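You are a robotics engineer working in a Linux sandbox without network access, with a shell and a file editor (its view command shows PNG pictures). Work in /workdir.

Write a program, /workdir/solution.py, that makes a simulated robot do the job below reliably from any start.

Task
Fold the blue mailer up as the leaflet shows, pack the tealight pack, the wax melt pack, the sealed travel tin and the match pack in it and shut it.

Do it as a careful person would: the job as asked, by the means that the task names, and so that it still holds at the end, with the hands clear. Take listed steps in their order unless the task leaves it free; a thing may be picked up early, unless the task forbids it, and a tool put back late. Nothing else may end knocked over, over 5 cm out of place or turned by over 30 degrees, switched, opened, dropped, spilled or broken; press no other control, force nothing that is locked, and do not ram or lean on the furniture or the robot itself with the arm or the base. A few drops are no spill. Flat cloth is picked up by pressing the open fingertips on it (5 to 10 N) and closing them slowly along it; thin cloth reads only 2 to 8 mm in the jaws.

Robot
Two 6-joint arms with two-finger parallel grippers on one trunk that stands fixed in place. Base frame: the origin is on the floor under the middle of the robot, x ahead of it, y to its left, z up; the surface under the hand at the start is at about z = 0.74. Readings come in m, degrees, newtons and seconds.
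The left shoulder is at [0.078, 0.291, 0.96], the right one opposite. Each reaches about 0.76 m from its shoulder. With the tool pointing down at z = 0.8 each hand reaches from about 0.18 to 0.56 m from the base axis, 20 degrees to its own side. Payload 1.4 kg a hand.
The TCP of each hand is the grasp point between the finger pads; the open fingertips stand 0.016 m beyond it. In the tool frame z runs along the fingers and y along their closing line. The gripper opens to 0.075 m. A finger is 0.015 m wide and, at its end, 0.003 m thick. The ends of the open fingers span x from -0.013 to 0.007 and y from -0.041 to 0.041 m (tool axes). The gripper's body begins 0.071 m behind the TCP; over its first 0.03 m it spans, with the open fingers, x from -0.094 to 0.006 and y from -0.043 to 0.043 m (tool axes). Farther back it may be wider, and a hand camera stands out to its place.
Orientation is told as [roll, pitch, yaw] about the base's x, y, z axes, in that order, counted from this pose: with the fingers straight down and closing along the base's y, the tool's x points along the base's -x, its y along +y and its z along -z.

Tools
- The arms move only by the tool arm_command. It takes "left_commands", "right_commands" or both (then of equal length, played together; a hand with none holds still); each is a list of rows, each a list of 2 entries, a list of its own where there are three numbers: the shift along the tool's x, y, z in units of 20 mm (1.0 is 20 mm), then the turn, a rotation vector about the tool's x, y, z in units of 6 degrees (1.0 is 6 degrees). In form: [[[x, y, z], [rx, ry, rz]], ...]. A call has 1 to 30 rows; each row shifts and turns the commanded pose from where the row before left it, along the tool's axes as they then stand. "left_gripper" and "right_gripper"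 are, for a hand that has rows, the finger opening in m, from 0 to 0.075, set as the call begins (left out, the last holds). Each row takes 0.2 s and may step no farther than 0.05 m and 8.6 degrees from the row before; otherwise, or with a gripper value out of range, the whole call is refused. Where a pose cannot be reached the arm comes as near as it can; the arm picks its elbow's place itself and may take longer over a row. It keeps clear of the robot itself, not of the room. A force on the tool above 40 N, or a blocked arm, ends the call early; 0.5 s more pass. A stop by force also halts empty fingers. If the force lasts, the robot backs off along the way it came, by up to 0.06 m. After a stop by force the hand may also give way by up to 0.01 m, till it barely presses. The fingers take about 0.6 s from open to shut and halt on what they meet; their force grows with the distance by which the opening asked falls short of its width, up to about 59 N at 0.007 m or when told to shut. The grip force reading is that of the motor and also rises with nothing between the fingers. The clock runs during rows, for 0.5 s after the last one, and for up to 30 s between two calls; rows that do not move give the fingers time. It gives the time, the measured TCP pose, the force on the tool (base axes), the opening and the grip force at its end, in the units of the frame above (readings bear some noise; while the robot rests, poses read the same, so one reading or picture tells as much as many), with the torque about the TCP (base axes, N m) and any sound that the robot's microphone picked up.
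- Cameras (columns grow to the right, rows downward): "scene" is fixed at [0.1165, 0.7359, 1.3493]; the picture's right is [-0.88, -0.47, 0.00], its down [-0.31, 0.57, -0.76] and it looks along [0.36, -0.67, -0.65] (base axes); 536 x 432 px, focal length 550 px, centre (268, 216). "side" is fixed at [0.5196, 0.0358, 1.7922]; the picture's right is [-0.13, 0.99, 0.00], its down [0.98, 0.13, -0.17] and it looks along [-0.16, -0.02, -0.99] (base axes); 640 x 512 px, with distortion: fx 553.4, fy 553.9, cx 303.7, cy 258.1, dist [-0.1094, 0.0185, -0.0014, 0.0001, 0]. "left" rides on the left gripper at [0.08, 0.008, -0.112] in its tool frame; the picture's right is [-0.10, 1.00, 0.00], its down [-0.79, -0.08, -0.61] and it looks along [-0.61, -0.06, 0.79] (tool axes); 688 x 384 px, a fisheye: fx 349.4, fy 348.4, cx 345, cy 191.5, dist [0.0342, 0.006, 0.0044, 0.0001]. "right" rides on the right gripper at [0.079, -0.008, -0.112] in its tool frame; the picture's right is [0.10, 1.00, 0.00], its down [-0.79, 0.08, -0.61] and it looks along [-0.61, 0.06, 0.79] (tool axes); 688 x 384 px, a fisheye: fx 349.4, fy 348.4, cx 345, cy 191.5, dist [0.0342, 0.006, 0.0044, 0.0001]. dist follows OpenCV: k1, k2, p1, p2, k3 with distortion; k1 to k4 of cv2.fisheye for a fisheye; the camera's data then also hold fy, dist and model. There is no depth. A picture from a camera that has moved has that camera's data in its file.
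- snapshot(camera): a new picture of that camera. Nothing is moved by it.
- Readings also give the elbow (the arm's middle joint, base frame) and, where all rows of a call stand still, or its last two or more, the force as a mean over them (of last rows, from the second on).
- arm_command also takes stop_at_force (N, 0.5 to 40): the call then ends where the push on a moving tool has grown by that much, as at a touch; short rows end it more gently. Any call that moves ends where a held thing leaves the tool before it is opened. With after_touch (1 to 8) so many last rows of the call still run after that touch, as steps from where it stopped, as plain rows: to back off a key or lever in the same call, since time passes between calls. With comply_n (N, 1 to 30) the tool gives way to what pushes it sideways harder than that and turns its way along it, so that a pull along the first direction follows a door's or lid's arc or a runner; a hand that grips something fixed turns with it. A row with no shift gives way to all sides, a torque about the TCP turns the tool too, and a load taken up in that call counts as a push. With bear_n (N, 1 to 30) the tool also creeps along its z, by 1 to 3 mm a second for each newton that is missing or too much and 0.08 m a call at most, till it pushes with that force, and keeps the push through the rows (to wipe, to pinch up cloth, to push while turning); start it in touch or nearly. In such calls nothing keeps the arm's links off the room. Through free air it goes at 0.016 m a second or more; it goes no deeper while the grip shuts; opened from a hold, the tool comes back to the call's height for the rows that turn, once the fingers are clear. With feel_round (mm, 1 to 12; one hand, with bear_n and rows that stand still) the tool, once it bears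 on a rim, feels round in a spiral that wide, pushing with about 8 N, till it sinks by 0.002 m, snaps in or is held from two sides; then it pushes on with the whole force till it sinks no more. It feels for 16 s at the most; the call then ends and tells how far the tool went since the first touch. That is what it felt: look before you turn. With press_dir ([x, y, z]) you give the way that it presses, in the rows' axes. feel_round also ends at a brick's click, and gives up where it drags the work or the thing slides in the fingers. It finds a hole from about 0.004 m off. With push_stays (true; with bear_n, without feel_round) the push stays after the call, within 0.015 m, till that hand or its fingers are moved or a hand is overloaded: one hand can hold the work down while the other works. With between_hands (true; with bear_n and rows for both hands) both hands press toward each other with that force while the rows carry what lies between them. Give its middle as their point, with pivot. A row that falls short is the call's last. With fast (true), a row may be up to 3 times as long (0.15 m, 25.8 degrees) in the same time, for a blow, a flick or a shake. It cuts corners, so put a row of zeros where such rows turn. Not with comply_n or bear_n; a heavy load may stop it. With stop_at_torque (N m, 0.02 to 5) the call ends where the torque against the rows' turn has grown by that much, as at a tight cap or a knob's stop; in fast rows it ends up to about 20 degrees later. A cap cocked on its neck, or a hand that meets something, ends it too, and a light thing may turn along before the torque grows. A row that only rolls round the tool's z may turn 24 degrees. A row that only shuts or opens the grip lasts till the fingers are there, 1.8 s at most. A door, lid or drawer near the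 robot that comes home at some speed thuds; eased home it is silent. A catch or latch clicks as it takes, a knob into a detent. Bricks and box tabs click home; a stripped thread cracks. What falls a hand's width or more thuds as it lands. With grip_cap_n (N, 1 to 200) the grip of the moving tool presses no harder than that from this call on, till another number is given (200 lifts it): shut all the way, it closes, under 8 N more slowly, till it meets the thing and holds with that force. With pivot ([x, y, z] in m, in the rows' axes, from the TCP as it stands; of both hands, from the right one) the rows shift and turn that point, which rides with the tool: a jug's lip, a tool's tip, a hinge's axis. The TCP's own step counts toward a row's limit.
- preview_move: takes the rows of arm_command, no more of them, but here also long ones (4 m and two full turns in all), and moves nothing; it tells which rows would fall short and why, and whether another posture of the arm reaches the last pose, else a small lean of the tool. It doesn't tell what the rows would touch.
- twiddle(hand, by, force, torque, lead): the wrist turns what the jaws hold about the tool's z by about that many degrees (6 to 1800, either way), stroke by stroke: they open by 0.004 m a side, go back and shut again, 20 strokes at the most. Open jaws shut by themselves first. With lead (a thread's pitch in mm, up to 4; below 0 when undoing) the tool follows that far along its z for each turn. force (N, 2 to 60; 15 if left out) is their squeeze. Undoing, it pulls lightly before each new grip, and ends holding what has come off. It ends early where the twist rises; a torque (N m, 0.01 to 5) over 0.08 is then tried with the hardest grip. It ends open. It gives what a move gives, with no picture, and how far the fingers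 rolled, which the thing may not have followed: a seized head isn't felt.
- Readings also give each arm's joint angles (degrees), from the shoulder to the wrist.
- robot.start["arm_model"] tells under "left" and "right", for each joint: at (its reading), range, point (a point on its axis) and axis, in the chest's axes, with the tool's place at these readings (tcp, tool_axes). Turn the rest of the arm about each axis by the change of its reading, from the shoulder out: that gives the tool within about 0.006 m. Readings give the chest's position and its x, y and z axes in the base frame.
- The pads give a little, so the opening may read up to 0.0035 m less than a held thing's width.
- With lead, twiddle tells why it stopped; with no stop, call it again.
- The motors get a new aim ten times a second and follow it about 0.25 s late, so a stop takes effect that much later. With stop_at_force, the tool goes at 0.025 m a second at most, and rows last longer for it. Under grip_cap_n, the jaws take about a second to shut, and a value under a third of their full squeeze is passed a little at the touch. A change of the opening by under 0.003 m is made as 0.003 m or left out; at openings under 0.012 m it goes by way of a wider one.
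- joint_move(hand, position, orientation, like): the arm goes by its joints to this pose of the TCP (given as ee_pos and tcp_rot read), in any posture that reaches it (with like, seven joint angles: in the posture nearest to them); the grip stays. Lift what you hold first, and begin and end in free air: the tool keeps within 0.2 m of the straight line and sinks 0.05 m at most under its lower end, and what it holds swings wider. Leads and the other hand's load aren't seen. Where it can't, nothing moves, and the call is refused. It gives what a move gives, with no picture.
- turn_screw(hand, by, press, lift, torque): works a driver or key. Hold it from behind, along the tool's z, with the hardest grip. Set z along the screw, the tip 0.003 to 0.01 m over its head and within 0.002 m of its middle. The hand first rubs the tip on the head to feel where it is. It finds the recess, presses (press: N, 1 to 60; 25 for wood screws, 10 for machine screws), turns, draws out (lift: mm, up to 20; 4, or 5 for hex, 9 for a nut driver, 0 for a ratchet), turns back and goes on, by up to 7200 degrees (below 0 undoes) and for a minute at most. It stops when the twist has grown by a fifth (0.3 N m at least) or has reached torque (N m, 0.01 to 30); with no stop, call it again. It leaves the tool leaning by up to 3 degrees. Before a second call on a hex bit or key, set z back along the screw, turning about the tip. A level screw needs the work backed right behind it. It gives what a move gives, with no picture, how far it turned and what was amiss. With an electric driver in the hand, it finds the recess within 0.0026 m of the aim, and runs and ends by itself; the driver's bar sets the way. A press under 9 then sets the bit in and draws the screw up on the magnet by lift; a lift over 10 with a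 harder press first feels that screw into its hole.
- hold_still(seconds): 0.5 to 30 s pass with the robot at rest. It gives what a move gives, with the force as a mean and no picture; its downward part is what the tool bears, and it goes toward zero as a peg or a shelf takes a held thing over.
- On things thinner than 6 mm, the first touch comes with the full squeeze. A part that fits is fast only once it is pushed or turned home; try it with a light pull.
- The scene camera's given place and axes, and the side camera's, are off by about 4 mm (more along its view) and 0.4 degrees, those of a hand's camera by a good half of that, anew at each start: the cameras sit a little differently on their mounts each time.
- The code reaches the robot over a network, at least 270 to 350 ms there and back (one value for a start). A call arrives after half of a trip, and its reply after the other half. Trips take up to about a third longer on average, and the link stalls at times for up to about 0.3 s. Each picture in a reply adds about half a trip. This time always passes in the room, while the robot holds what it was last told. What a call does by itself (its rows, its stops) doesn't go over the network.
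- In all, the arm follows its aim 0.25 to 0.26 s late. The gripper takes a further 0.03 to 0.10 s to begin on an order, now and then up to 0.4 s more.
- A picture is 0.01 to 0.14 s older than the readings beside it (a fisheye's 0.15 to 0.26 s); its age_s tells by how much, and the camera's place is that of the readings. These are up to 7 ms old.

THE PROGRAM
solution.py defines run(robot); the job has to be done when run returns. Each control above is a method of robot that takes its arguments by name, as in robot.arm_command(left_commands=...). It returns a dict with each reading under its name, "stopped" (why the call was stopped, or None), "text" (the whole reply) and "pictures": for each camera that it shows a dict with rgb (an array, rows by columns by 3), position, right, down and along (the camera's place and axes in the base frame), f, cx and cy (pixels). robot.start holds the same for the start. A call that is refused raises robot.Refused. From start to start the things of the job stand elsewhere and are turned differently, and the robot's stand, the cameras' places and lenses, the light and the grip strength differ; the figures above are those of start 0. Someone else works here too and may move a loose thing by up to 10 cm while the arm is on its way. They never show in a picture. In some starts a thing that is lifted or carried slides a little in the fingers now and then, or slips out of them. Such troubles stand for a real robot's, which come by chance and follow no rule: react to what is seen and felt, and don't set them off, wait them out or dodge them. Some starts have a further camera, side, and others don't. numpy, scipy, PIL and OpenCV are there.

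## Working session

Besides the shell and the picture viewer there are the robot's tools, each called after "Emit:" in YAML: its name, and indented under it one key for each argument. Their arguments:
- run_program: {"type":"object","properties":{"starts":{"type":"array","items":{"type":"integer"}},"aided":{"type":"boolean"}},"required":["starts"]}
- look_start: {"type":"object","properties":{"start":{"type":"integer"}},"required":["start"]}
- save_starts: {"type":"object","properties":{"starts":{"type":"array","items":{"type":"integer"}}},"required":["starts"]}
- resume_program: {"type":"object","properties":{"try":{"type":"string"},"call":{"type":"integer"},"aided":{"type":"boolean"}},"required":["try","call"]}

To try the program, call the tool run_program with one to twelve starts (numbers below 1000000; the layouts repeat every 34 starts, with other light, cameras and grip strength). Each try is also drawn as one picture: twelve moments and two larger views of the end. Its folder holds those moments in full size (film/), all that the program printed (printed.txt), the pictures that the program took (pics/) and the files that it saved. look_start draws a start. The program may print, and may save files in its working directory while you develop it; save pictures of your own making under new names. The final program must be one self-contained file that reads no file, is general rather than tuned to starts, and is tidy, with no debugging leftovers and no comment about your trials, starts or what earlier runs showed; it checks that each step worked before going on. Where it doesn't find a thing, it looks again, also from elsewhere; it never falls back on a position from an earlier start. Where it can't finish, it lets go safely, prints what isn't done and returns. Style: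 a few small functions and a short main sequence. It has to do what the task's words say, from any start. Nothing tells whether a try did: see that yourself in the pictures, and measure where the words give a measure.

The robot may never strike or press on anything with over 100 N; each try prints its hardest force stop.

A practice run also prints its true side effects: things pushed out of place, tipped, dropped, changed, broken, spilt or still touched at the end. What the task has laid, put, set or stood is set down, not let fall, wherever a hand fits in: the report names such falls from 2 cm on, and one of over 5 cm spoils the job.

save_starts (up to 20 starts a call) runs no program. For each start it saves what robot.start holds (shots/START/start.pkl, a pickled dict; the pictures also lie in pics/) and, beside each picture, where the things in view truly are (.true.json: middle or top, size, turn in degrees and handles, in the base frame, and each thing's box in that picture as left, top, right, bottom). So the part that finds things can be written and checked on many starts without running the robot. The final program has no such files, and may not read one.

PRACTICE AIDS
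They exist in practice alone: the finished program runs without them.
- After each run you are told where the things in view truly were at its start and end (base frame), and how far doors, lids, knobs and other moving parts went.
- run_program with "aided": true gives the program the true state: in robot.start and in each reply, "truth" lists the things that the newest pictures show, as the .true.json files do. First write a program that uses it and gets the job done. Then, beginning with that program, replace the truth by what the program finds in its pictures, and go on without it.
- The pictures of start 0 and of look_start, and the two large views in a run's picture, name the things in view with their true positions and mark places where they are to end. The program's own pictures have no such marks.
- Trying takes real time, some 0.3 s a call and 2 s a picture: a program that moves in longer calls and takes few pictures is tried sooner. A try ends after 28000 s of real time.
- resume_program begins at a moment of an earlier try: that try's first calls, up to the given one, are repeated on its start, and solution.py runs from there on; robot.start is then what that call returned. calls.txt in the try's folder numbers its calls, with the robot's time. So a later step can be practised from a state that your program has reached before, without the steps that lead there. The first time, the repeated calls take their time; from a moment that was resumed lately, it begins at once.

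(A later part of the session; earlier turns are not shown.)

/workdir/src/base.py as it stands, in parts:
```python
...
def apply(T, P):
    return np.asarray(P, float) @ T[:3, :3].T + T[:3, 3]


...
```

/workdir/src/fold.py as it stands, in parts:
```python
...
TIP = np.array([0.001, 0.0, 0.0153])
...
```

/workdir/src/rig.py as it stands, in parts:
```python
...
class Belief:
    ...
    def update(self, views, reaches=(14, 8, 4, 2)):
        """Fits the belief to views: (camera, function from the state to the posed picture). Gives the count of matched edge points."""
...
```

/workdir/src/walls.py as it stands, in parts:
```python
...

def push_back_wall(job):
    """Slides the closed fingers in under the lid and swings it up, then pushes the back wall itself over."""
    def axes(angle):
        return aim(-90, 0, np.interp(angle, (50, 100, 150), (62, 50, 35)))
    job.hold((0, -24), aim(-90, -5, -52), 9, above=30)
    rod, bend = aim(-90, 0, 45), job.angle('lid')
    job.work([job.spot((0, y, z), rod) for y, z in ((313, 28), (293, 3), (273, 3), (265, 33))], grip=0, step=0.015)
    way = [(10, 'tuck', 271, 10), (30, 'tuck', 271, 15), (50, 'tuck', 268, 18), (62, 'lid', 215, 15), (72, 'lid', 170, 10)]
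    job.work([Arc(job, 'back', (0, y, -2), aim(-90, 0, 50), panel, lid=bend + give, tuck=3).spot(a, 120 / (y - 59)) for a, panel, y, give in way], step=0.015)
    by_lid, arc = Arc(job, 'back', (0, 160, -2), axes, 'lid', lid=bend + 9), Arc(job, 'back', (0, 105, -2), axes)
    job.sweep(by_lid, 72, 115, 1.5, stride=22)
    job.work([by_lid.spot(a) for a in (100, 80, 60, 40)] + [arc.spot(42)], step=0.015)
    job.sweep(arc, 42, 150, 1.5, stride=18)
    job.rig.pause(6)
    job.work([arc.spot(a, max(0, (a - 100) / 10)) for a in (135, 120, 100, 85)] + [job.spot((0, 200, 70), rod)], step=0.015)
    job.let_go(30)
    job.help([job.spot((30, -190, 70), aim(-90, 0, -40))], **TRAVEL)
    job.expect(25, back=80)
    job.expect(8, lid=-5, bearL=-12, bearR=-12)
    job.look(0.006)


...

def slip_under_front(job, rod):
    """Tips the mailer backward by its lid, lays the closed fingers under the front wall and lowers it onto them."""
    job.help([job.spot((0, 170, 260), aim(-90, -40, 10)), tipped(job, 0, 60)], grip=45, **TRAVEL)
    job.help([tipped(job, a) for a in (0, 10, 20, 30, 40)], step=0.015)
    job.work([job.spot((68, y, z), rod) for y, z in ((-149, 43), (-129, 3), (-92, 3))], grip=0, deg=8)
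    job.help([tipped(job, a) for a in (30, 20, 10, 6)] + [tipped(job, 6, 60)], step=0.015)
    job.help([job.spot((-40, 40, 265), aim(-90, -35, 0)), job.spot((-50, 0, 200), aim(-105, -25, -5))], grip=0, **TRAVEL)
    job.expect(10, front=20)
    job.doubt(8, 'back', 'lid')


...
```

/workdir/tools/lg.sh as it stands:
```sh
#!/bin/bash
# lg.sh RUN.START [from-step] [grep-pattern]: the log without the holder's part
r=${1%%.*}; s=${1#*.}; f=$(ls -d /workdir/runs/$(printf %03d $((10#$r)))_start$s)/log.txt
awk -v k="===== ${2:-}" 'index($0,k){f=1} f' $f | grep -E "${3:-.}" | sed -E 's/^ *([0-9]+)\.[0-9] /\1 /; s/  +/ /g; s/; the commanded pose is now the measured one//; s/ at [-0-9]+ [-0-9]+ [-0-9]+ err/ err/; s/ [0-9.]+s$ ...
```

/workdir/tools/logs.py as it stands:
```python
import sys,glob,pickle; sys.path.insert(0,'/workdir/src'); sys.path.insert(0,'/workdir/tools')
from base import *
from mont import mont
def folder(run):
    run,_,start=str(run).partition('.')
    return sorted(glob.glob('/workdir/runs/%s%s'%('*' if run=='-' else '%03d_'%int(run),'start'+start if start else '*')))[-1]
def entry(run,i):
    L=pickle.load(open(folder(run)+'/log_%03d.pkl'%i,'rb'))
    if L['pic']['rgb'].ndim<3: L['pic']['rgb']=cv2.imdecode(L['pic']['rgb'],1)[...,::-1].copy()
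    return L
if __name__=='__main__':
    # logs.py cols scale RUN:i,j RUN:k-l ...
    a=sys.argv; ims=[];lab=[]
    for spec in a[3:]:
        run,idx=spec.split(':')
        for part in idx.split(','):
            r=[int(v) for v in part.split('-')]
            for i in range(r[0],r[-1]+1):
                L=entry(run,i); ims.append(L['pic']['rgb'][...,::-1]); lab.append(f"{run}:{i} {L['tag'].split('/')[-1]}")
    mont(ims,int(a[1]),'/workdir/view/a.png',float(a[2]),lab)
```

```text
truly, at the start (base frame, m): blue mailer middle [0.372, -0.021, 0.741], turned -80.0 degrees; tealight pack middle [0.356, 0.316, 0.749], turned 169.0 degrees; blue mailer inside top [0.376, -0.02, 0.743], turned -80.0 degrees; wax melt pack middle [0.514, 0.309, 0.749], turned 70.0 degrees; sealed travel tin middle [0.486, -0.399, 0.75], turned -78.0 degrees; match pack middle [0.567, -0.309, 0.748], turned -77.0 degrees; blue mailer left outer wall middle [0.352, 0.1, 0.741], turned to -0.0 degrees (shut 90.0, open 0.0); blue mailer left wall top middle [0.346, 0.132, 0.741], turned to 0.0 degrees (shut 90.0, open 0.0); blue mailer left inner wall middle [0.341, 0.163, 0.741], turned to 0.0 degrees (shut 90.0, open 0.0); blue mailer left front ear middle [0.267, 0.079, 0.741], turned to -0.0 degrees (shut 90.0, open 0.0); blue mailer left back ear middle [0.438, 0.108, 0.741], turned to 0.0 degrees (shut 90.0, open 0.0); blue mailer front wall middle [0.286, -0.036, 0.741], turned to 0.0 degrees (shut 90.0, open 0.0); blue mailer right front ear middle [0.307, -0.15, 0.741], turned to -0.0 degrees (shut 90.0, open 0.0); blue mailer right outer wall middle [0.393, -0.141, 0.741], turned to -0.0 degrees (shut 90.0, open 0.0); blue mailer back wall middle [0.459, -0.006, 0.741], turned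 to -0.0 degrees (shut 90.0, open 0.0); blue mailer right wall top middle [0.399, -0.173, 0.741], turned to 0.0 degrees (shut 90.0, open 0.0)
truly, at the end (base frame, m): blue mailer middle [0.329, 0.23, 0.746], turned -21.0 degrees; tealight pack middle [0.357, 0.32, 0.749], turned 164.0 degrees; blue mailer inside top [0.331, 0.234, 0.748], turned -21.0 degrees; wax melt pack middle [0.514, 0.309, 0.749], turned 71.0 degrees; sealed travel tin middle [0.486, -0.399, 0.75], turned -78.0 degrees; match pack middle [0.567, -0.309, 0.748], turned -77.0 degrees; blue mailer left lid wing middle [0.267, 0.356, 0.855], turned to 0.0 degrees (shut 90.0, open 0.0); blue mailer tuck flap middle [0.374, 0.345, 0.931], turned to -0.5 degrees (shut 90.0, open 0.0); blue mailer lid middle [0.363, 0.318, 0.854], turned to -4.8 degrees (shut 90.0, open 0.0); blue mailer left back ear middle [0.254, 0.345, 0.767], turned to -31.4 degrees (shut 90.0, open 0.0); blue mailer back wall middle [0.353, 0.292, 0.772], turned to 77.4 degrees (shut 90.0, open 0.0); blue mailer right lid wing middle [0.46, 0.281, 0.855], turned to 0.0 degrees (shut 90.0, open 0.0); blue mailer left outer wall middle [0.215, 0.275, 0.746], turned to -0.5 degrees (shut 90.0, open 0.0); blue mailer left wall top middle [0.185, 0.287, 0.746], turned to -0.4 degrees (shut 90.0, open 0.0); blue mailer left inner wall middle [0.155, 0.298, 0.745], turned to -0.2 degrees (shut 90.0, open 0.0); blue mailer left front ear middle [0.191, 0.196, 0.764], turned to -0.3 degrees (shut 90.0, open 0.0)
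truly, parts that move: blue mailer left outer wall turns from 90 (shut) to 0 (open) degrees: -0 at the start, -2 to 1 on the way, -0.5 at the end; blue mailer left wall top turns from 90 (shut) to 0 (open) degrees: 0 at the start, -0.4 to 0.1 on the way, -0.4 at the end; blue mailer left inner wall turns from 90 (shut) to 0 (open) degrees: 0 at the start, -0.2 to 0 on the way, -0.2 at the end; blue mailer left front ear turns from 90 (shut) to 0 (open) degrees: -0 at the start, -0.3 to -0 on the way, -0.3 at the end; blue mailer left back ear turns from 90 (shut) to 0 (open) degrees: 0 at the start, -72.8 to 0.2 on the way, -31.4 at the end; blue mailer front wall turns from 90 (shut) to 0 (open) degrees: 0 at the start, 0 to 61.5 on the way, 30 at the end; blue mailer right front ear turns from 90 (shut) to 0 (open) degrees: -0 at the start, -0.2 to -0 on the way, -0.2 at the end; blue mailer right outer wall turns from 90 (shut) to 0 (open) degrees: -0 at the start, -0 to 0.5 on the way, 0.1 at the end
retry at 191 c106: the finger is not under the front wall
retry at 287 c160: the right hand cannot reach that far
retry at 340 c198: the right hand cannot reach that far
retry at 391 c236: the right hand cannot reach that far
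retry at 443 c274: the right hand cannot reach that far
FAILED in fold_ears at 455.6 the right hand cannot reach that far
```

```bash
cd /workdir; for s in 5 11; do echo == $s; W=165 tools/lg.sh 063.$s raise_back | awk '/push_back_wall/{f=1} f' | awk '/===== raise_front/{exit} {print}' | sed -E 's/push_back_wall/pb/' | awk '/felt/{printf " %s %s", $5,$6; next} {printf "\n%s", $0}' | sed -E 's/ w-?0\.[0-9]//g'; echo; done
```

```text
== 5

147 c89 pb | L -2 -23 5 e -2 1 1 F 0.8 0.4 -9.1 | R -1 267 28 e -1 2 -5 F 0.4 0.2 0.6
152 c90 pb | L -2 -22 5 e -2 2 1 F 0.8 0.3 -10.0 | R 2 82 113 e 2 2 3 F 0.3 -2.5 -1.0
154 c91 sweep | L -2 -23 5 e -2 1 1 F 0.8 0.8 -10.6 | R -0 43 104 e -0 1 3 F 0.3 -2.2 -1.2 94>93.3 T2.4
156 c92 sweep | L -3 -22 5 e -3 2 1 F 0.8 0.7 -11.0 | R -1 4 91 e -1 -4 4 F -0.1 -1.2 -1.4 115>115.9 T1.7
160 c93 pb | L -2 -22 5 e -2 2 1 F 0.9 -0.0 -9.1 | R 2 94 33 e 2 -1 4 F -0.5 0.4 -0.5
162 c94 sweep | L -3 -22 5 e -3 2 1 F 0.9 0.2 -10.4 | R -0 83 39 e -0 -2 -1 F -0.7 0.6 0.6 60>61.5 T-0.2
163 c95 sweep | L -2 -22 5 e -2 2 1 F 0.6 0.1 -10.3 | R -0 73 42 e -0 1 -3 F 0.2 -1.0 0.4 78>75.2 T1.1
164 c96 sweep | L -2 -22 5 e -2 2 1 F 0.5 0.2 -10.7 | R -0 60 43 e -0 3 -4 F 0.2 -1.6 0.2 96>92.8 T1.6
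166 c97 sweep | L -3 -21 5 e -3 3 1 F 0.8 0.4 -11.0 | R 0 50 39 e 0 6 -6 F 0.1 -2.7 -0.6 114>107.9 T2.8
167 c98 sweep | L -3 -21 5 e -3 3 1 F 0.8 0.5 -11.4 | R 0 37 36 e 0 6 -3 F 0.2 -3.9 -2.3 131>126.4 T4.5
169 c99 sweep | L -3 -21 5 e -3 3 1 F 0.7 0.6 -11.4 | R 1 31 32 e 1 10 4 F 0.4 -5.5 -6.3 149>136.8 T8.3
170 c100 sweep | L -4 -21 5 e -4 3 1 F 1.0 1.7 -13.6 | R 1 30 31 e 1 10 4 F 0.5 -7.8 -9.5 150>138.2 T12.2
171 c101 sweep | L -4 -21 5 e -4 3 1 F 1.1 2.8 -15.8 | R 1 29 30 e 1 9 2 F 0.4 -9.6 -12.2 150>140.3 T15.4
173 c102 sweep | L -3 -21 5 e -3 3 1 F 1.3 4.0 -17.7 | R 2 29 28 e 2 8 1 F 0.2 -10.9 -14.4 150>142.1 T18.0
174 c103 sweep | L -3 -21 5 e -3 3 1 F 1.3 4.6 -19.2 | R 2 28 27 e 2 7 0 F 0.1 -12.0 -16.0 150>144.0 T20.0
175 c104 sweep | L -3 -21 6 e -3 3 2 F 1.4 5.3 -20.4 | R 2 28 26 e 2 7 -1 F 0.0 -12.8 -17.3 150>145.4 T21.5
176 c105 sweep | L -3 -21 5 e -3 3 1 F 1.4 5.6 -21.1 | R 3 28 25 e 3 7 -2 F 0.1 -13.7 -18.6 150>145.9 T23.1
177 c106 sweep | L -3 -21 5 e -3 3 1 F 1.4 5.8 -21.2 | R 3 27 25 e 3 6 -2 F -0.0 -14.3 -19.4 150>147.6 T24.1
178 c107 sweep | L -3 -21 5 e -3 3 1 F 1.4 5.8 -21.2 | R 3 26 23 e 3 5 -4 F -0.1 -14.3 -19.8 150>150.1 T24.4
189 c109 pb | L -2 -23 4 e -2 1 0 F 0.7 0.0 -9.0 | R -2 197 67 e -2 -3 -3 F 0.2 1.4 1.0
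191 c110 let_go | L 0 -23 32 e 0 1 -2 F -0.2 -1.5 0.9
193 c111 pb | L 31 -188 70 e 1 2 0 F -0.4 -0.2 0.5
193 c114 #45 LOOK pb n74 ag0.87 err -37 -18 12 TILT20 back=93(89) lid=-4(-4) bearL=-12(-37) bearR=-11(-37)
== 11

150 c89 pb | L 1 270 30 e 1 5 -3 F 0.0 -0.6 0.2 | R -2 -25 6 e -2 -1 2 F 1.3 2.5 -10.6
155 c90 pb | L 2 82 112 e 2 4 3 F -0.3 -2.7 -0.8 | R -2 -25 6 e -2 -1 2 F 1.2 2.6 -11.5
157 c91 sweep | L 0 42 103 e 0 1 3 F -0.2 -1.8 -1.1 | R -2 -25 6 e -2 -1 2 F 1.3 2.9 -11.9 94>93.4 T2.0
159 c92 sweep | L 0 5 91 e 0 -1 5 F -0.2 -1.4 -1.8 | R -2 -25 6 e -2 -1 2 F 1.3 2.9 -12.0 115>114.4 T2.2
163 c93 pb | L 1 97 32 e 1 2 2 F 0.6 -2.2 -0.5 | R -2 -25 6 e -2 -1 2 F 1.1 1.8 -10.3
165 c94 sweep | L -2 85 39 e -2 -0 -1 F 0.2 -0.9 0.6 | R -2 -25 6 e -2 -1 2 F 1.2 2.6 -12.0 60>59.6 T1.1
166 c95 sweep | L -1 74 42 e -1 2 -3 F 0.2 -1.5 0.4 | R -2 -25 6 e -2 -1 2 F 1.2 2.7 -12.1 78>74.1 T1.6
167 c96 sweep | L -1 61 43 e -1 4 -5 F -0.0 -2.3 0.3 | R -2 -25 6 e -2 -1 2 F 1.5 3.2 -12.7 96>90.9 T2.4
169 c97 sweep | L -0 48 41 e -0 5 -4 F -0.0 -3.3 -1.0 | R -2 -25 6 e -2 -1 2 F 1.5 3.6 -13.4 114>109.5 T3.5
170 c98 sweep | L -0 35 37 e -0 5 -1 F -0.1 -3.9 -2.7 | R -2 -25 6 e -2 -1 2 F 1.4 3.4 -13.4 132>127.6 T4.7
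172 c99 sweep | L -0 30 33 e -0 10 5 F 0.7 -6.3 -7.3 | R -2 -25 6 e -2 -1 2 F 1.4 3.3 -13.1 150>136.6 T9.6
173 c100 sweep | L 1 29 31 e 1 9 4 F 0.9 -8.6 -10.9 | R -2 -25 6 e -2 -1 2 F 1.4 4.2 -15.9 150>138.5 T13.8
174 c101 sweep | L 1 28 29 e 1 7 2 F 1.0 -10.2 -13.7 | R -2 -25 6 e -2 -1 2 F 1.5 5.5 -18.4 150>142.0 T16.9
176 c102 sweep | L 2 28 29 e 2 7 2 F 0.9 -11.7 -15.9 | R -2 -25 7 e -2 -1 3 F 1.7 6.6 -20.3 150>142.9 T19.7
177 c103 sweep | L 2 27 27 e 2 6 0 F 1.0 -13.0 -17.7 | R -1 -25 6 e -1 -1 2 F 1.7 7.2 -21.8 150>145.1 T22.0
178 c104 sweep | L 2 26 26 e 2 6 -1 F 0.9 -13.8 -19.2 | R -1 -25 6 e -1 -1 2 F 1.6 7.4 -22.2 150>146.7 T23.6
179 c105 sweep | L 2 26 25 e 2 5 -2 F 0.8 -14.2 -20.0 | R -1 -25 6 e -1 -1 2 F 1.6 7.6 -22.4 150>148.6 T24.6
190 c107 pb | L -2 199 66 e -2 -1 -4 F 0.1 1.3 1.3 | R -2 -25 6 e -2 -1 2 F 0.9 1.6 -10.4
192 c108 let_go | R -0 -26 32 e -0 -2 -2 F 0.0 0.2 -0.2
194 c109 pb | R 30 -190 71 e 0 0 1 F 0.2 0.4 -0.3
194 c112 #41 LOOK pb n63 ag0.89 err -30 34 -18 TILT21 back=95(87) lid=-4(-1) bearL=-12(-29) bearR=-11(-29)
```

```bash
cd /workdir && python3 tools/logs.py 3 0.7 063.5:43-45 063.11:39-41 | tail -1; for s in 16 0 5 10; do W=165 tools/lg.sh 061.$s raise_back | awk '/===== raise_front/{exit} {print}' | grep -E 'felt back (14|15)|LOOK push' | awk '/felt/{printf " %s %s", $5,$6; next} {print}'; done
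```

```text
 150>137.3 T8.4 150>140.5 T12.4 150>143.2 T14.8 150>145.6 T15.8 150>146.4 T16.4 150>147.7 T16.6 150>149.2 T16.2232 c134 #50 LOOK push_back_wall n540 ag0.99 err -4 -0 0 back=89(90) lid=-1(-1) bearL=-16(-25) bearR=-23(-25)
 150>137.4 T8.1 150>140.0 T10.9 150>141.5 T13.3 150>143.2 T14.9 150>145.4 T15.6 150>146.0 T16.0 150>146.8 T16.0 150>147.1 T15.9 150>147.4 T15.7 150>148.2 T15.1 150>149.0 T14.3174 c105 #41 LOOK push_back_wall n458 ag0.99 err 4 1 -1 back=92(90) lid=-2(-0) bearL=-12(-25) bearR=-24(-25)
 150>137.9 T7.2 150>140.3 T10.8 150>143.4 T13.0 150>145.5 T14.1 150>146.9 T14.9 150>147.7 T15.3 150>148.1 T15.3 150>148.4 T15.3 150>148.4 T15.1 150>148.6 T14.9186 c112 #45 LOOK push_back_wall n501 ag0.99 err -6 2 -0 back=89(88) lid=-1(-0) bearL=-20(-19) bearR=-12(-19)
 150>138.6 T9.1 150>141.6 T11.9 150>144.2 T13.9 150>145.9 T15.2 150>147.2 T16.0 150>148.1 T16.4 150>150.7 T15.7201 c117 #46 LOOK push_back_wall n401 ag0.99 err -10 -1 1 back=92(92) lid=-1(-1) bearL=-19(-29) bearR=-12(-29)
```

View /workdir/view/a.png

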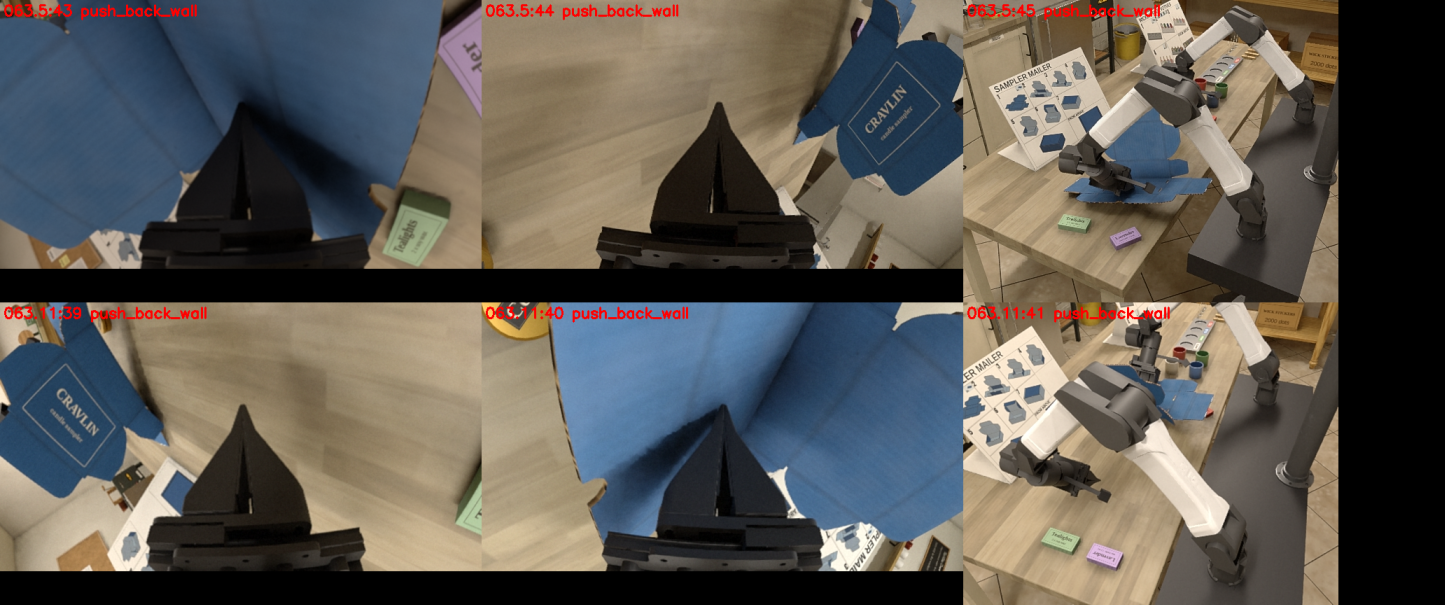

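```bash
cd /workdir && cat > /tmp/t1.py <<'E'
import sys,pickle; sys.path.insert(0,'/workdir/tools')
from dry import *
np.set_printoptions(precision=3,suppress=True)
for r,n,h in (('063_start5',45,'L'),('063_start11',41,'R')):
    T={}
    for k in (n-2,n-1,n):
        d=pickle.load(open('/workdir/runs/%s/log_%03d.pkl'%(r,k),'rb')); T.update({t['name']:t for t in d['truth']})
    print(r,'tip',apply(d['true'][h],TIP),'z axis',d['true'][h][:3,2],'x axis',d['true'][h][:3,0])
    for k in ('blue mailer','blue mailer inside top','blue mailer front wall','blue mailer back wall','blue mailer lid','blue mailer tuck flap'):
        if k in T: print('  ',k,{a:b for a,b in T[k].items() if a in('centre','top','yaw','tilt','now','foot_top_z')})
E
python3 /tmp/t1.py; python3 tools/logs.py 2 1.3 063.5:43-43 063.5:45-45 | tail -1
```

```text
063_start5 tip [0.406 0.247 0.81 ] z axis [ 0.081 -0.633 -0.77 ] x axis [-0.994 -0.111 -0.013]
   blue mailer {'centre': [0.417, 0.225, 0.802], 'yaw': -170.0, 'tilt': 20, 'foot_top_z': [0.764, 0.84]}
   blue mailer front wall {'centre': [0.407, 0.309, 0.823], 'now': 0.0}
   blue mailer back wall {'centre': [0.431, 0.162, 0.815], 'now': 89.4}
   blue mailer lid {'centre': [0.456, 0.139, 0.895], 'now': -4.2}
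063_start11 tip [ 0.409 -0.253  0.811] z axis [ 0.043  0.638 -0.769] x axis [-0.998  0.063 -0.004]
   blue mailer {'centre': [0.42, -0.23, 0.803], 'yaw': -7.0, 'tilt': 21, 'foot_top_z': [0.764, 0.842]}
   blue mailer front wall {'centre': [0.414, -0.315, 0.825], 'now': 0.0}
   blue mailer back wall {'centre': [0.431, -0.165, 0.815], 'now': 86.6}
   blue mailer lid {'centre': [0.455, -0.14, 0.894], 'now': -0.9}
```

View /workdir/view/a.png

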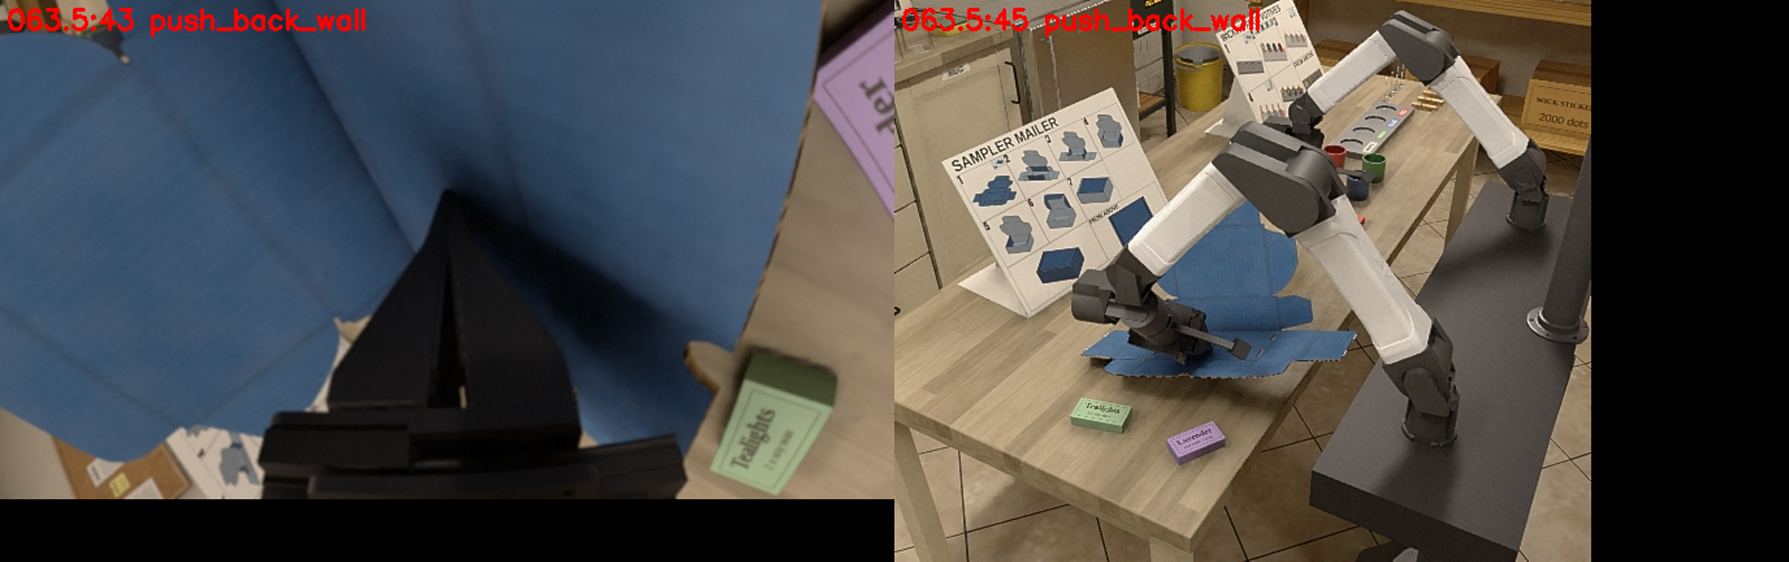

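```bash
cd /workdir && for r in 061.16 061.0 061.5 061.10 061.24 063.9 063.2 063.13 063.6 063.26; do echo -n "$r "; W=165 tools/lg.sh $r raise_back | awk '/===== raise_front/{exit} {print}' | grep -B1 'felt back 150' | tail -2 | tr '\n' ' ' | sed -E 's/ w-?0\.[0-9]//g; s/^[0-9]+ c[0-9]+ sweep//; s/[0-9]+ c[0-9]+ felt back//';  W=165 tools/lg.sh $r raise_back | grep -m1 'LOOK push' | sed -E 's/.*err/ err/; s/bearL.*//'; done; W=170 tools/lg.sh 063.9 fold_ears 'LOOK|!!|=====' | head -30
```

```text
061.16  | L -3 -22 6 e -3 2 2 F 0.9 4.3 -18.8 | R 4 12 34 e 4 -8 6 F -0.1 -8.0 -14.1  150>149.2 T16.2  err -4 -0 0 back=89(90) lid=-1(-1) 
061.0  | L 5 12 34 e 5 -8 6 F -0.9 -6.8 -12.6 | R -2 -26 6 e -2 -2 2 F 0.2 5.1 -19.9  150>149.0 T14.3  err 4 1 -1 back=92(90) lid=-2(-0) 
061.5  | L -3 -23 5 e -3 1 1 F 1.2 4.3 -17.9 | R 4 11 35 e 4 -9 8 F -0.0 -7.3 -13.1  150>148.6 T14.9  err -6 2 -0 back=89(88) lid=-1(-0) 
061.10  | L -6 -25 6 e -6 -1 2 F 1.7 5.8 -20.0 | R 3 11 33 e 3 -9 5 F -0.1 -8.4 -13.3  150>150.7 T15.7  err -10 -1 1 back=92(92) lid=-1(-1) 
061.24  | L 6 11 34 e 6 -9 7 F -0.5 -7.4 -13.4 | R -2 -24 5 e -2 -0 1 F 0.9 5.3 -18.2  150>149.4 T15.2  err -5 -1 -0 back=91(91) lid=-1(-0) 
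063.9  | L -2 -24 5 e -2 -0 1 F 1.5 7.2 -21.8 | R 2 27 23 e 2 6 -4 F -0.9 -13.2 -20.5  150>150.2 T24.4  err -5 1 1 back=94(94) lid=-10(-11) 
063.2  | L -3 -25 4 e -3 -1 0 F 1.3 7.2 -21.8 | R 1 26 21 e 1 5 -6 F 0.0 -13.4 -19.6  150>153.9 T23.7  err -5 0 1 back=97(96) lid=-2(-2) 
063.13  | L 0 30 19 e 0 9 -8 F 1.1 -14.9 -21.0 | R -4 -25 6 e -4 -1 2 F 0.7 7.7 -23.8  150>152.8 T25.7  err -9 0 -0 back=96(96) lid=-3(-2) 
063.6  | L 3 26 24 e 3 5 -3 F 1.7 -15.9 -20.3 | R -0 -27 5 e -0 -3 1 F -0.1 7.3 -23.0  150>149.7 T25.8  err -28 35 -16 TILT20 back=98(86) lid=-4(-1) 
063.26  | L -4 -26 4 e -4 -2 -0 F 1.6 8.5 -24.1 | R 3 32 26 e 3 11 -1 F 0.2 -16.8 -23.0  150>141.6 T28.3  err -15 -45 21 TILT20 back=103(93) lid=-4(-2) 
254 c140 ===== fold_ears
260 c145 #52 LOOK hover n538 ag0.98 err -4 2 0 bearR=-10(-32)
276 c154 #55 LOOK face_robot n523 ag0.97 err -4 1 -0 back=89(89) bearR=-10(-32)
282 c159 #58 LOOK hover n455 ag0.98 err -4 1 -0 front=86(82)
314 c173 #61 LOOK fold_ear n259 ag0.95 err -4 1 0 front=92(90) bearL=93(99) wingL=-18(0)
336 c183 #64 LOOK fold_ear n261 ag0.98 err -5 1 0 back=89(80) fearL=82(96) bearL=93(99)
347 c191 #67 LOOK hover n294 ag0.94 err -5 1 0 front=92(82) fearL=82(96) bearL=93(99)
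380 c205 #70 LOOK fold_ear n254 ag0.94 err -5 1 0 front=90(90) fearL=81(96) bearL=93(99) bearR=90(-40) wingR=-14(0)
401 c215 #73 LOOK fold_ear n254 ag0.96 err -6 1 0 back=89(82) fearL=81(96) bearL=93(99) fearR=88(96)
401 c215 ===== fold_sides
408 c220 #76 LOOK fold_sides n228 ag0.97 err -5 2 0 back=89(82) fearL=82(96) bearL=93(99) fearR=88(96)
417 c226 #79 LOOK right_back n319 ag0.91 err -5 1 0 fearL=82(96) bearL=93(99) bearR=91(-34) wingR=-15(1)
432 c234 #82 LOOK roll_side n258 ag0.98 err -6 0 0 fearL=82(96) bearL=93(99) outerR=41(42) topR=9(8) innerR=7(6) fearR=88(96) wingR=-15(1)
458 c246 !! latch_side heard: click, click
468 c252 #85 LOOK fold_sides n226 ag0.98 err -5 1 0 fearL=82(96) bearL=94(99) outerR=90(90) topR=80(80) innerR=99(99) fearR=90(90) wingR=-15(1)
481 c260 #88 LOOK hover n316 ag0.95 err -4 2 0 fearL=82(96) wingL=-20(0)
500 c271 #91 LOOK roll_side n205 ag0.96 err -6 2 1 outerL=44(42) topL=8(8) innerL=7(7) fearL=82(96) bearL=94(99)
569 c298 !! WITHDRAW a side wall does not click home
586 c311 #96 LOOK regain n555 ag0.97 err -4 1 -0 topL=94(39) innerL=104(66) fearL=82(90) wingR=-15(1)
599 c320 #101 LOOK hover n298 ag0.98 err -5 1 -1 topL=95(39) innerL=98(66) fearL=82(90) wingL=-20(0) wingR=-15(1)
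620 c330 !! latch_side stopped in row 11 (left hand): the force on the tool passed its limit at 40 N (the readings are from after the stop)
623 c330 !! WITHDRAW stopped in row 11 (left hand): the force on the tool passed its limit 
639 c343 #106 LOOK regain n577 ag0.97 err -5 2 0 outerL=44(46) topL=61(40) innerL=106(67) fearL=82(91) outerR=94(90) wingR=-10(1)
653 c352 #111 LOOK hover n251 ag0.98 err -5 1 0 topL=61(40) innerL=106(67) fearL=82(91) wingL=-20(0) outerR=94(90) wingR=-9(1)
673 c362 !! latch_side stopped in row 12 (left hand): the force on the tool passed its limit at 40 N (the readings are from after the stop)
677 c362 !! WITHDRAW stopped in row 12 (left hand): the force on the tool passed its limit 
694 c375 #116 LOOK regain n598 ag0.97 err -5 2 0 outerL=39(40) topL=49(40) innerL=102(67) fearL=82(94) wingR=-4(1)
707 c384 #121 LOOK hover n302 ag0.99 err -5 1 -0 topL=49(40) innerL=102(67) fearL=82(94) wingL=-19(0) wingR=-3(1)
728 c394 !! latch_side stopped in row 13 (left hand): the force on the tool passed its limit at 41 N (the readings are from after the stop)
731 c394 !! WITHDRAW stopped in row 13 (left hand): the force on the tool passed its limit 
```

```bash
cd /workdir && for r in 063.2 063.13 061.5; do echo == $r; W=150 tools/lg.sh $r raise_front | head -13 | sed -E 's/slip_under_front/s/' ; done; W=150 tools/lg.sh 063.6 lay_out 'ITEM|!!' | head -40 | cut -c1-120
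```

```text
== 063.2
199 c111 ===== raise_front
205 c112 s | R -2 38 258 e -2 -2 2 F 0.9 0.3 -0.6 w44.6
209 c113 s | R 1 171 161 e 1 -0 -1 F -0.5 0.5 0.8 w44.6
212 c114 s | L 69 -93 4 e 1 -1 1 F -0.1 0.2 -0.5 w0.0
215 c115 s | R -0 67 252 e -0 -0 -5 F -0.8 0.6 1.4 w44.6
217 c116 s | R -49 2 201 e 1 2 1 F -0.4 0.1 -0.1 w0.0
219 c117 hover | R -18 24 95 e 2 2 1 F -0.0 -0.1 -0.3 w0.0
219 c120 #42 LOOK hover n514 ag0.97 err -5 0 0 back=93(92) bearR=-9(-32)
223 c121 hover | R -21 24 90 e -1 2 -4 F 0.1 -0.2 1.2 w0.0
223 c124 #45 LOOK hover n497 ag0.98 err -4 0 0 bearR=-8(-32)
229 c125 hold | R -22 21 4 e -2 -1 0 F 0.7 0.2 -17.9 w0.0
229 c125 !! WITHDRAW the finger is not under the front wall
229 c126 #46 PEEK failed err -4 0 0 back=92(91) bearL=-13(-34) bearR=-8(-32)
== 063.13
161 c92 ===== raise_front
166 c93 s | L -1 48 254 e -1 4 -3 F -1.2 0.7 0.5 w45.1
170 c94 s | L 1 172 160 e 1 -2 -0 F -1.6 0.6 1.1 w45.1
173 c95 s | R 69 -93 6 e 1 -1 3 F 0.1 1.2 -1.2 w0.0
177 c96 s | L -2 71 251 e -2 -0 -6 F -1.5 0.4 1.5 w45.1
179 c97 s | L -47 2 199 e 3 2 -1 F -1.1 0.5 0.8 w0.0
181 c98 hover | L -19 21 96 e 1 -1 2 F -0.1 0.0 -0.7 w0.0
181 c101 #40 LOOK hover n502 ag0.97 err -9 -0 0 back=92(92) bearL=-12(-32)
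184 c102 hover | L -21 25 87 e -1 3 -7 F -0.6 -0.0 2.3 w0.0
184 c105 #43 LOOK hover n513 ag0.97 err -9 -0 0 bearL=-12(-32)
190 c106 hold | L -22 19 3 e -2 -3 -1 F 1.2 0.0 -17.4 w0.0
190 c106 !! WITHDRAW the finger is not under the front wall
190 c107 #44 PEEK failed err -9 -0 0 back=92(92) bearL=-12(-32) bearR=-12(-33)
== 061.5
186 c112 ===== raise_front
191 c113 s | R -1 66 256 e -1 0 -1 F 0.1 0.4 0.1 w44.5
195 c114 s | R 1 189 149 e 1 -2 2 F 0.7 -0.3 -0.5 w44.5
198 c115 s | L 70 -95 5 e 2 -3 2 F 0.2 1.5 -1.4 w0.0
202 c116 s | R -0 91 250 e -0 -1 -5 F -0.7 0.3 1.4 w44.5
203 c117 s | R -49 3 201 e 1 3 1 F -0.1 0.1 -0.0 w0.0
205 c118 hover | R -22 22 95 e -2 0 1 F 0.1 0.1 -0.2 w0.0
205 c121 #48 LOOK hover n277 ag0.99 err -6 7 -2 TILT9 front=29(0) back=79(85) lid=-5(0) bearR=-12(-15)
211 c122 hold | R -21 17 4 e -1 -5 0 F 0.3 0.0 -18.1 w0.0
214 c123 sweep | L 64 -88 36 e -4 3 2 F 0.3 2.6 3.5 w0.0 | R -22 17 4 e -2 -5 -0 F 0.4 -1.8 -23.0 w0.0
214 c123 felt front 50>54.2 T4.2
215 c124 sweep | L 65 -74 44 e -3 -4 -2 F 0.4 4.9 1.3 w0.0 | R -22 17 4 e -2 -5 -0 F 0.3 -2.0 -22.2 w0.0
215 c124 felt front 80>74.5 T5.0
66 c44 #24 ITEM come_over | match 423 -238 135 err -6 2 1
83 c51 #25 ITEM come_over | sealed 214 -151 6 err -10 -4 86
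102 c60 #26 ITEM put_aside | sealed 368 -303 -0 err -8 1 -83
107 c63 #27 ITEM come_over | match unseen (in view at [0.416, -0.316, 0.748])
110 c65 #28 ITEM seek_items | match unseen (in view at [0.416, -0.316, 0.748])
112 c67 #29 ITEM seek_items | match unseen (in view at [0.416, -0.316, 0.748])
115 c69 #30 ITEM seek_items | match unseen (in view at [0.416, -0.316, 0.748])
119 c71 #31 ITEM seek_items | match unseen (in view at [0.416, -0.316, 0.748])
122 c73 #32 ITEM seek_items | match unseen (in view at [0.416, -0.316, 0.748])
126 c75 #33 ITEM seek_items | match unseen (in view at [0.416, -0.316, 0.748])
126 c79 #37 ITEM seek_items | match 409 -312 -30 err -7 4 3
132 c81 #38 ITEM come_over | match unseen (in view at [0.416, -0.316, 0.748])
134 c83 #39 ITEM seek_items | match unseen (in view at [0.416, -0.316, 0.748])
137 c85 #40 ITEM seek_items | match unseen (in view at [0.416, -0.316, 0.748])
140 c87 #41 ITEM seek_items | match unseen (in view at [0.416, -0.316, 0.748])
143 c89 #42 ITEM seek_items | match unseen (in view at [0.416, -0.316, 0.748])
147 c91 #43 ITEM seek_items | match unseen (in view at [0.416, -0.316, 0.748])
150 c93 #44 ITEM seek_items | match unseen (in view at [0.416, -0.316, 0.748])
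150 c97 #48 ITEM seek_items | match 409 -313 -32 err -7 3 1
156 c99 #49 ITEM come_over | match unseen (in view at [0.416, -0.316, 0.748])
159 c101 #50 ITEM seek_items | match unseen (in view at [0.416, -0.316, 0.748])
161 c103 #51 ITEM seek_items | match unseen (in view at [0.416, -0.316, 0.748])
164 c105 #52 ITEM seek_items | match unseen (in view at [0.416, -0.316, 0.748])
167 c107 #53 ITEM seek_items | match unseen (in view at [0.416, -0.316, 0.748])
171 c109 #54 ITEM seek_items | match unseen (in view at [0.416, -0.316, 0.748])
174 c111 #55 ITEM seek_items | match unseen (in view at [0.416, -0.316, 0.748])
174 c115 #59 ITEM seek_items | match 409 -313 -31 err -7 3 2
180 c117 #60 ITEM come_over | match unseen (in view at [0.416, -0.316, 0.748])
183 c119 #61 ITEM seek_items | match unseen (in view at [0.416, -0.316, 0.748])
186 c121 #62 ITEM seek_items | match unseen (in view at [0.416, -0.316, 0.748])
189 c123 #63 ITEM seek_items | match unseen (in view at [0.416, -0.316, 0.748])
192 c125 #64 ITEM seek_items | match unseen (in view at [0.416, -0.316, 0.748])
195 c127 #65 ITEM seek_items | match unseen (in view at [0.416, -0.316, 0.748])
199 c129 #66 ITEM seek_items | match unseen (in view at [0.416, -0.316, 0.748])
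199 c133 #70 ITEM seek_items | match 409 -313 -32 err -7 3 1
205 c135 #71 ITEM come_over | match unseen (in view at [0.416, -0.316, 0.748])
208 c137 #72 ITEM seek_items | match unseen (in view at [0.416, -0.316, 0.748])
210 c139 #73 ITEM seek_items | match unseen (in view at [0.416, -0.316, 0.748])
213 c141 #74 ITEM seek_items | match unseen (in view at [0.416, -0.316, 0.748])
216 c143 #75 ITEM seek_items | match unseen (in view at [0.416, -0.316, 0.748])
```

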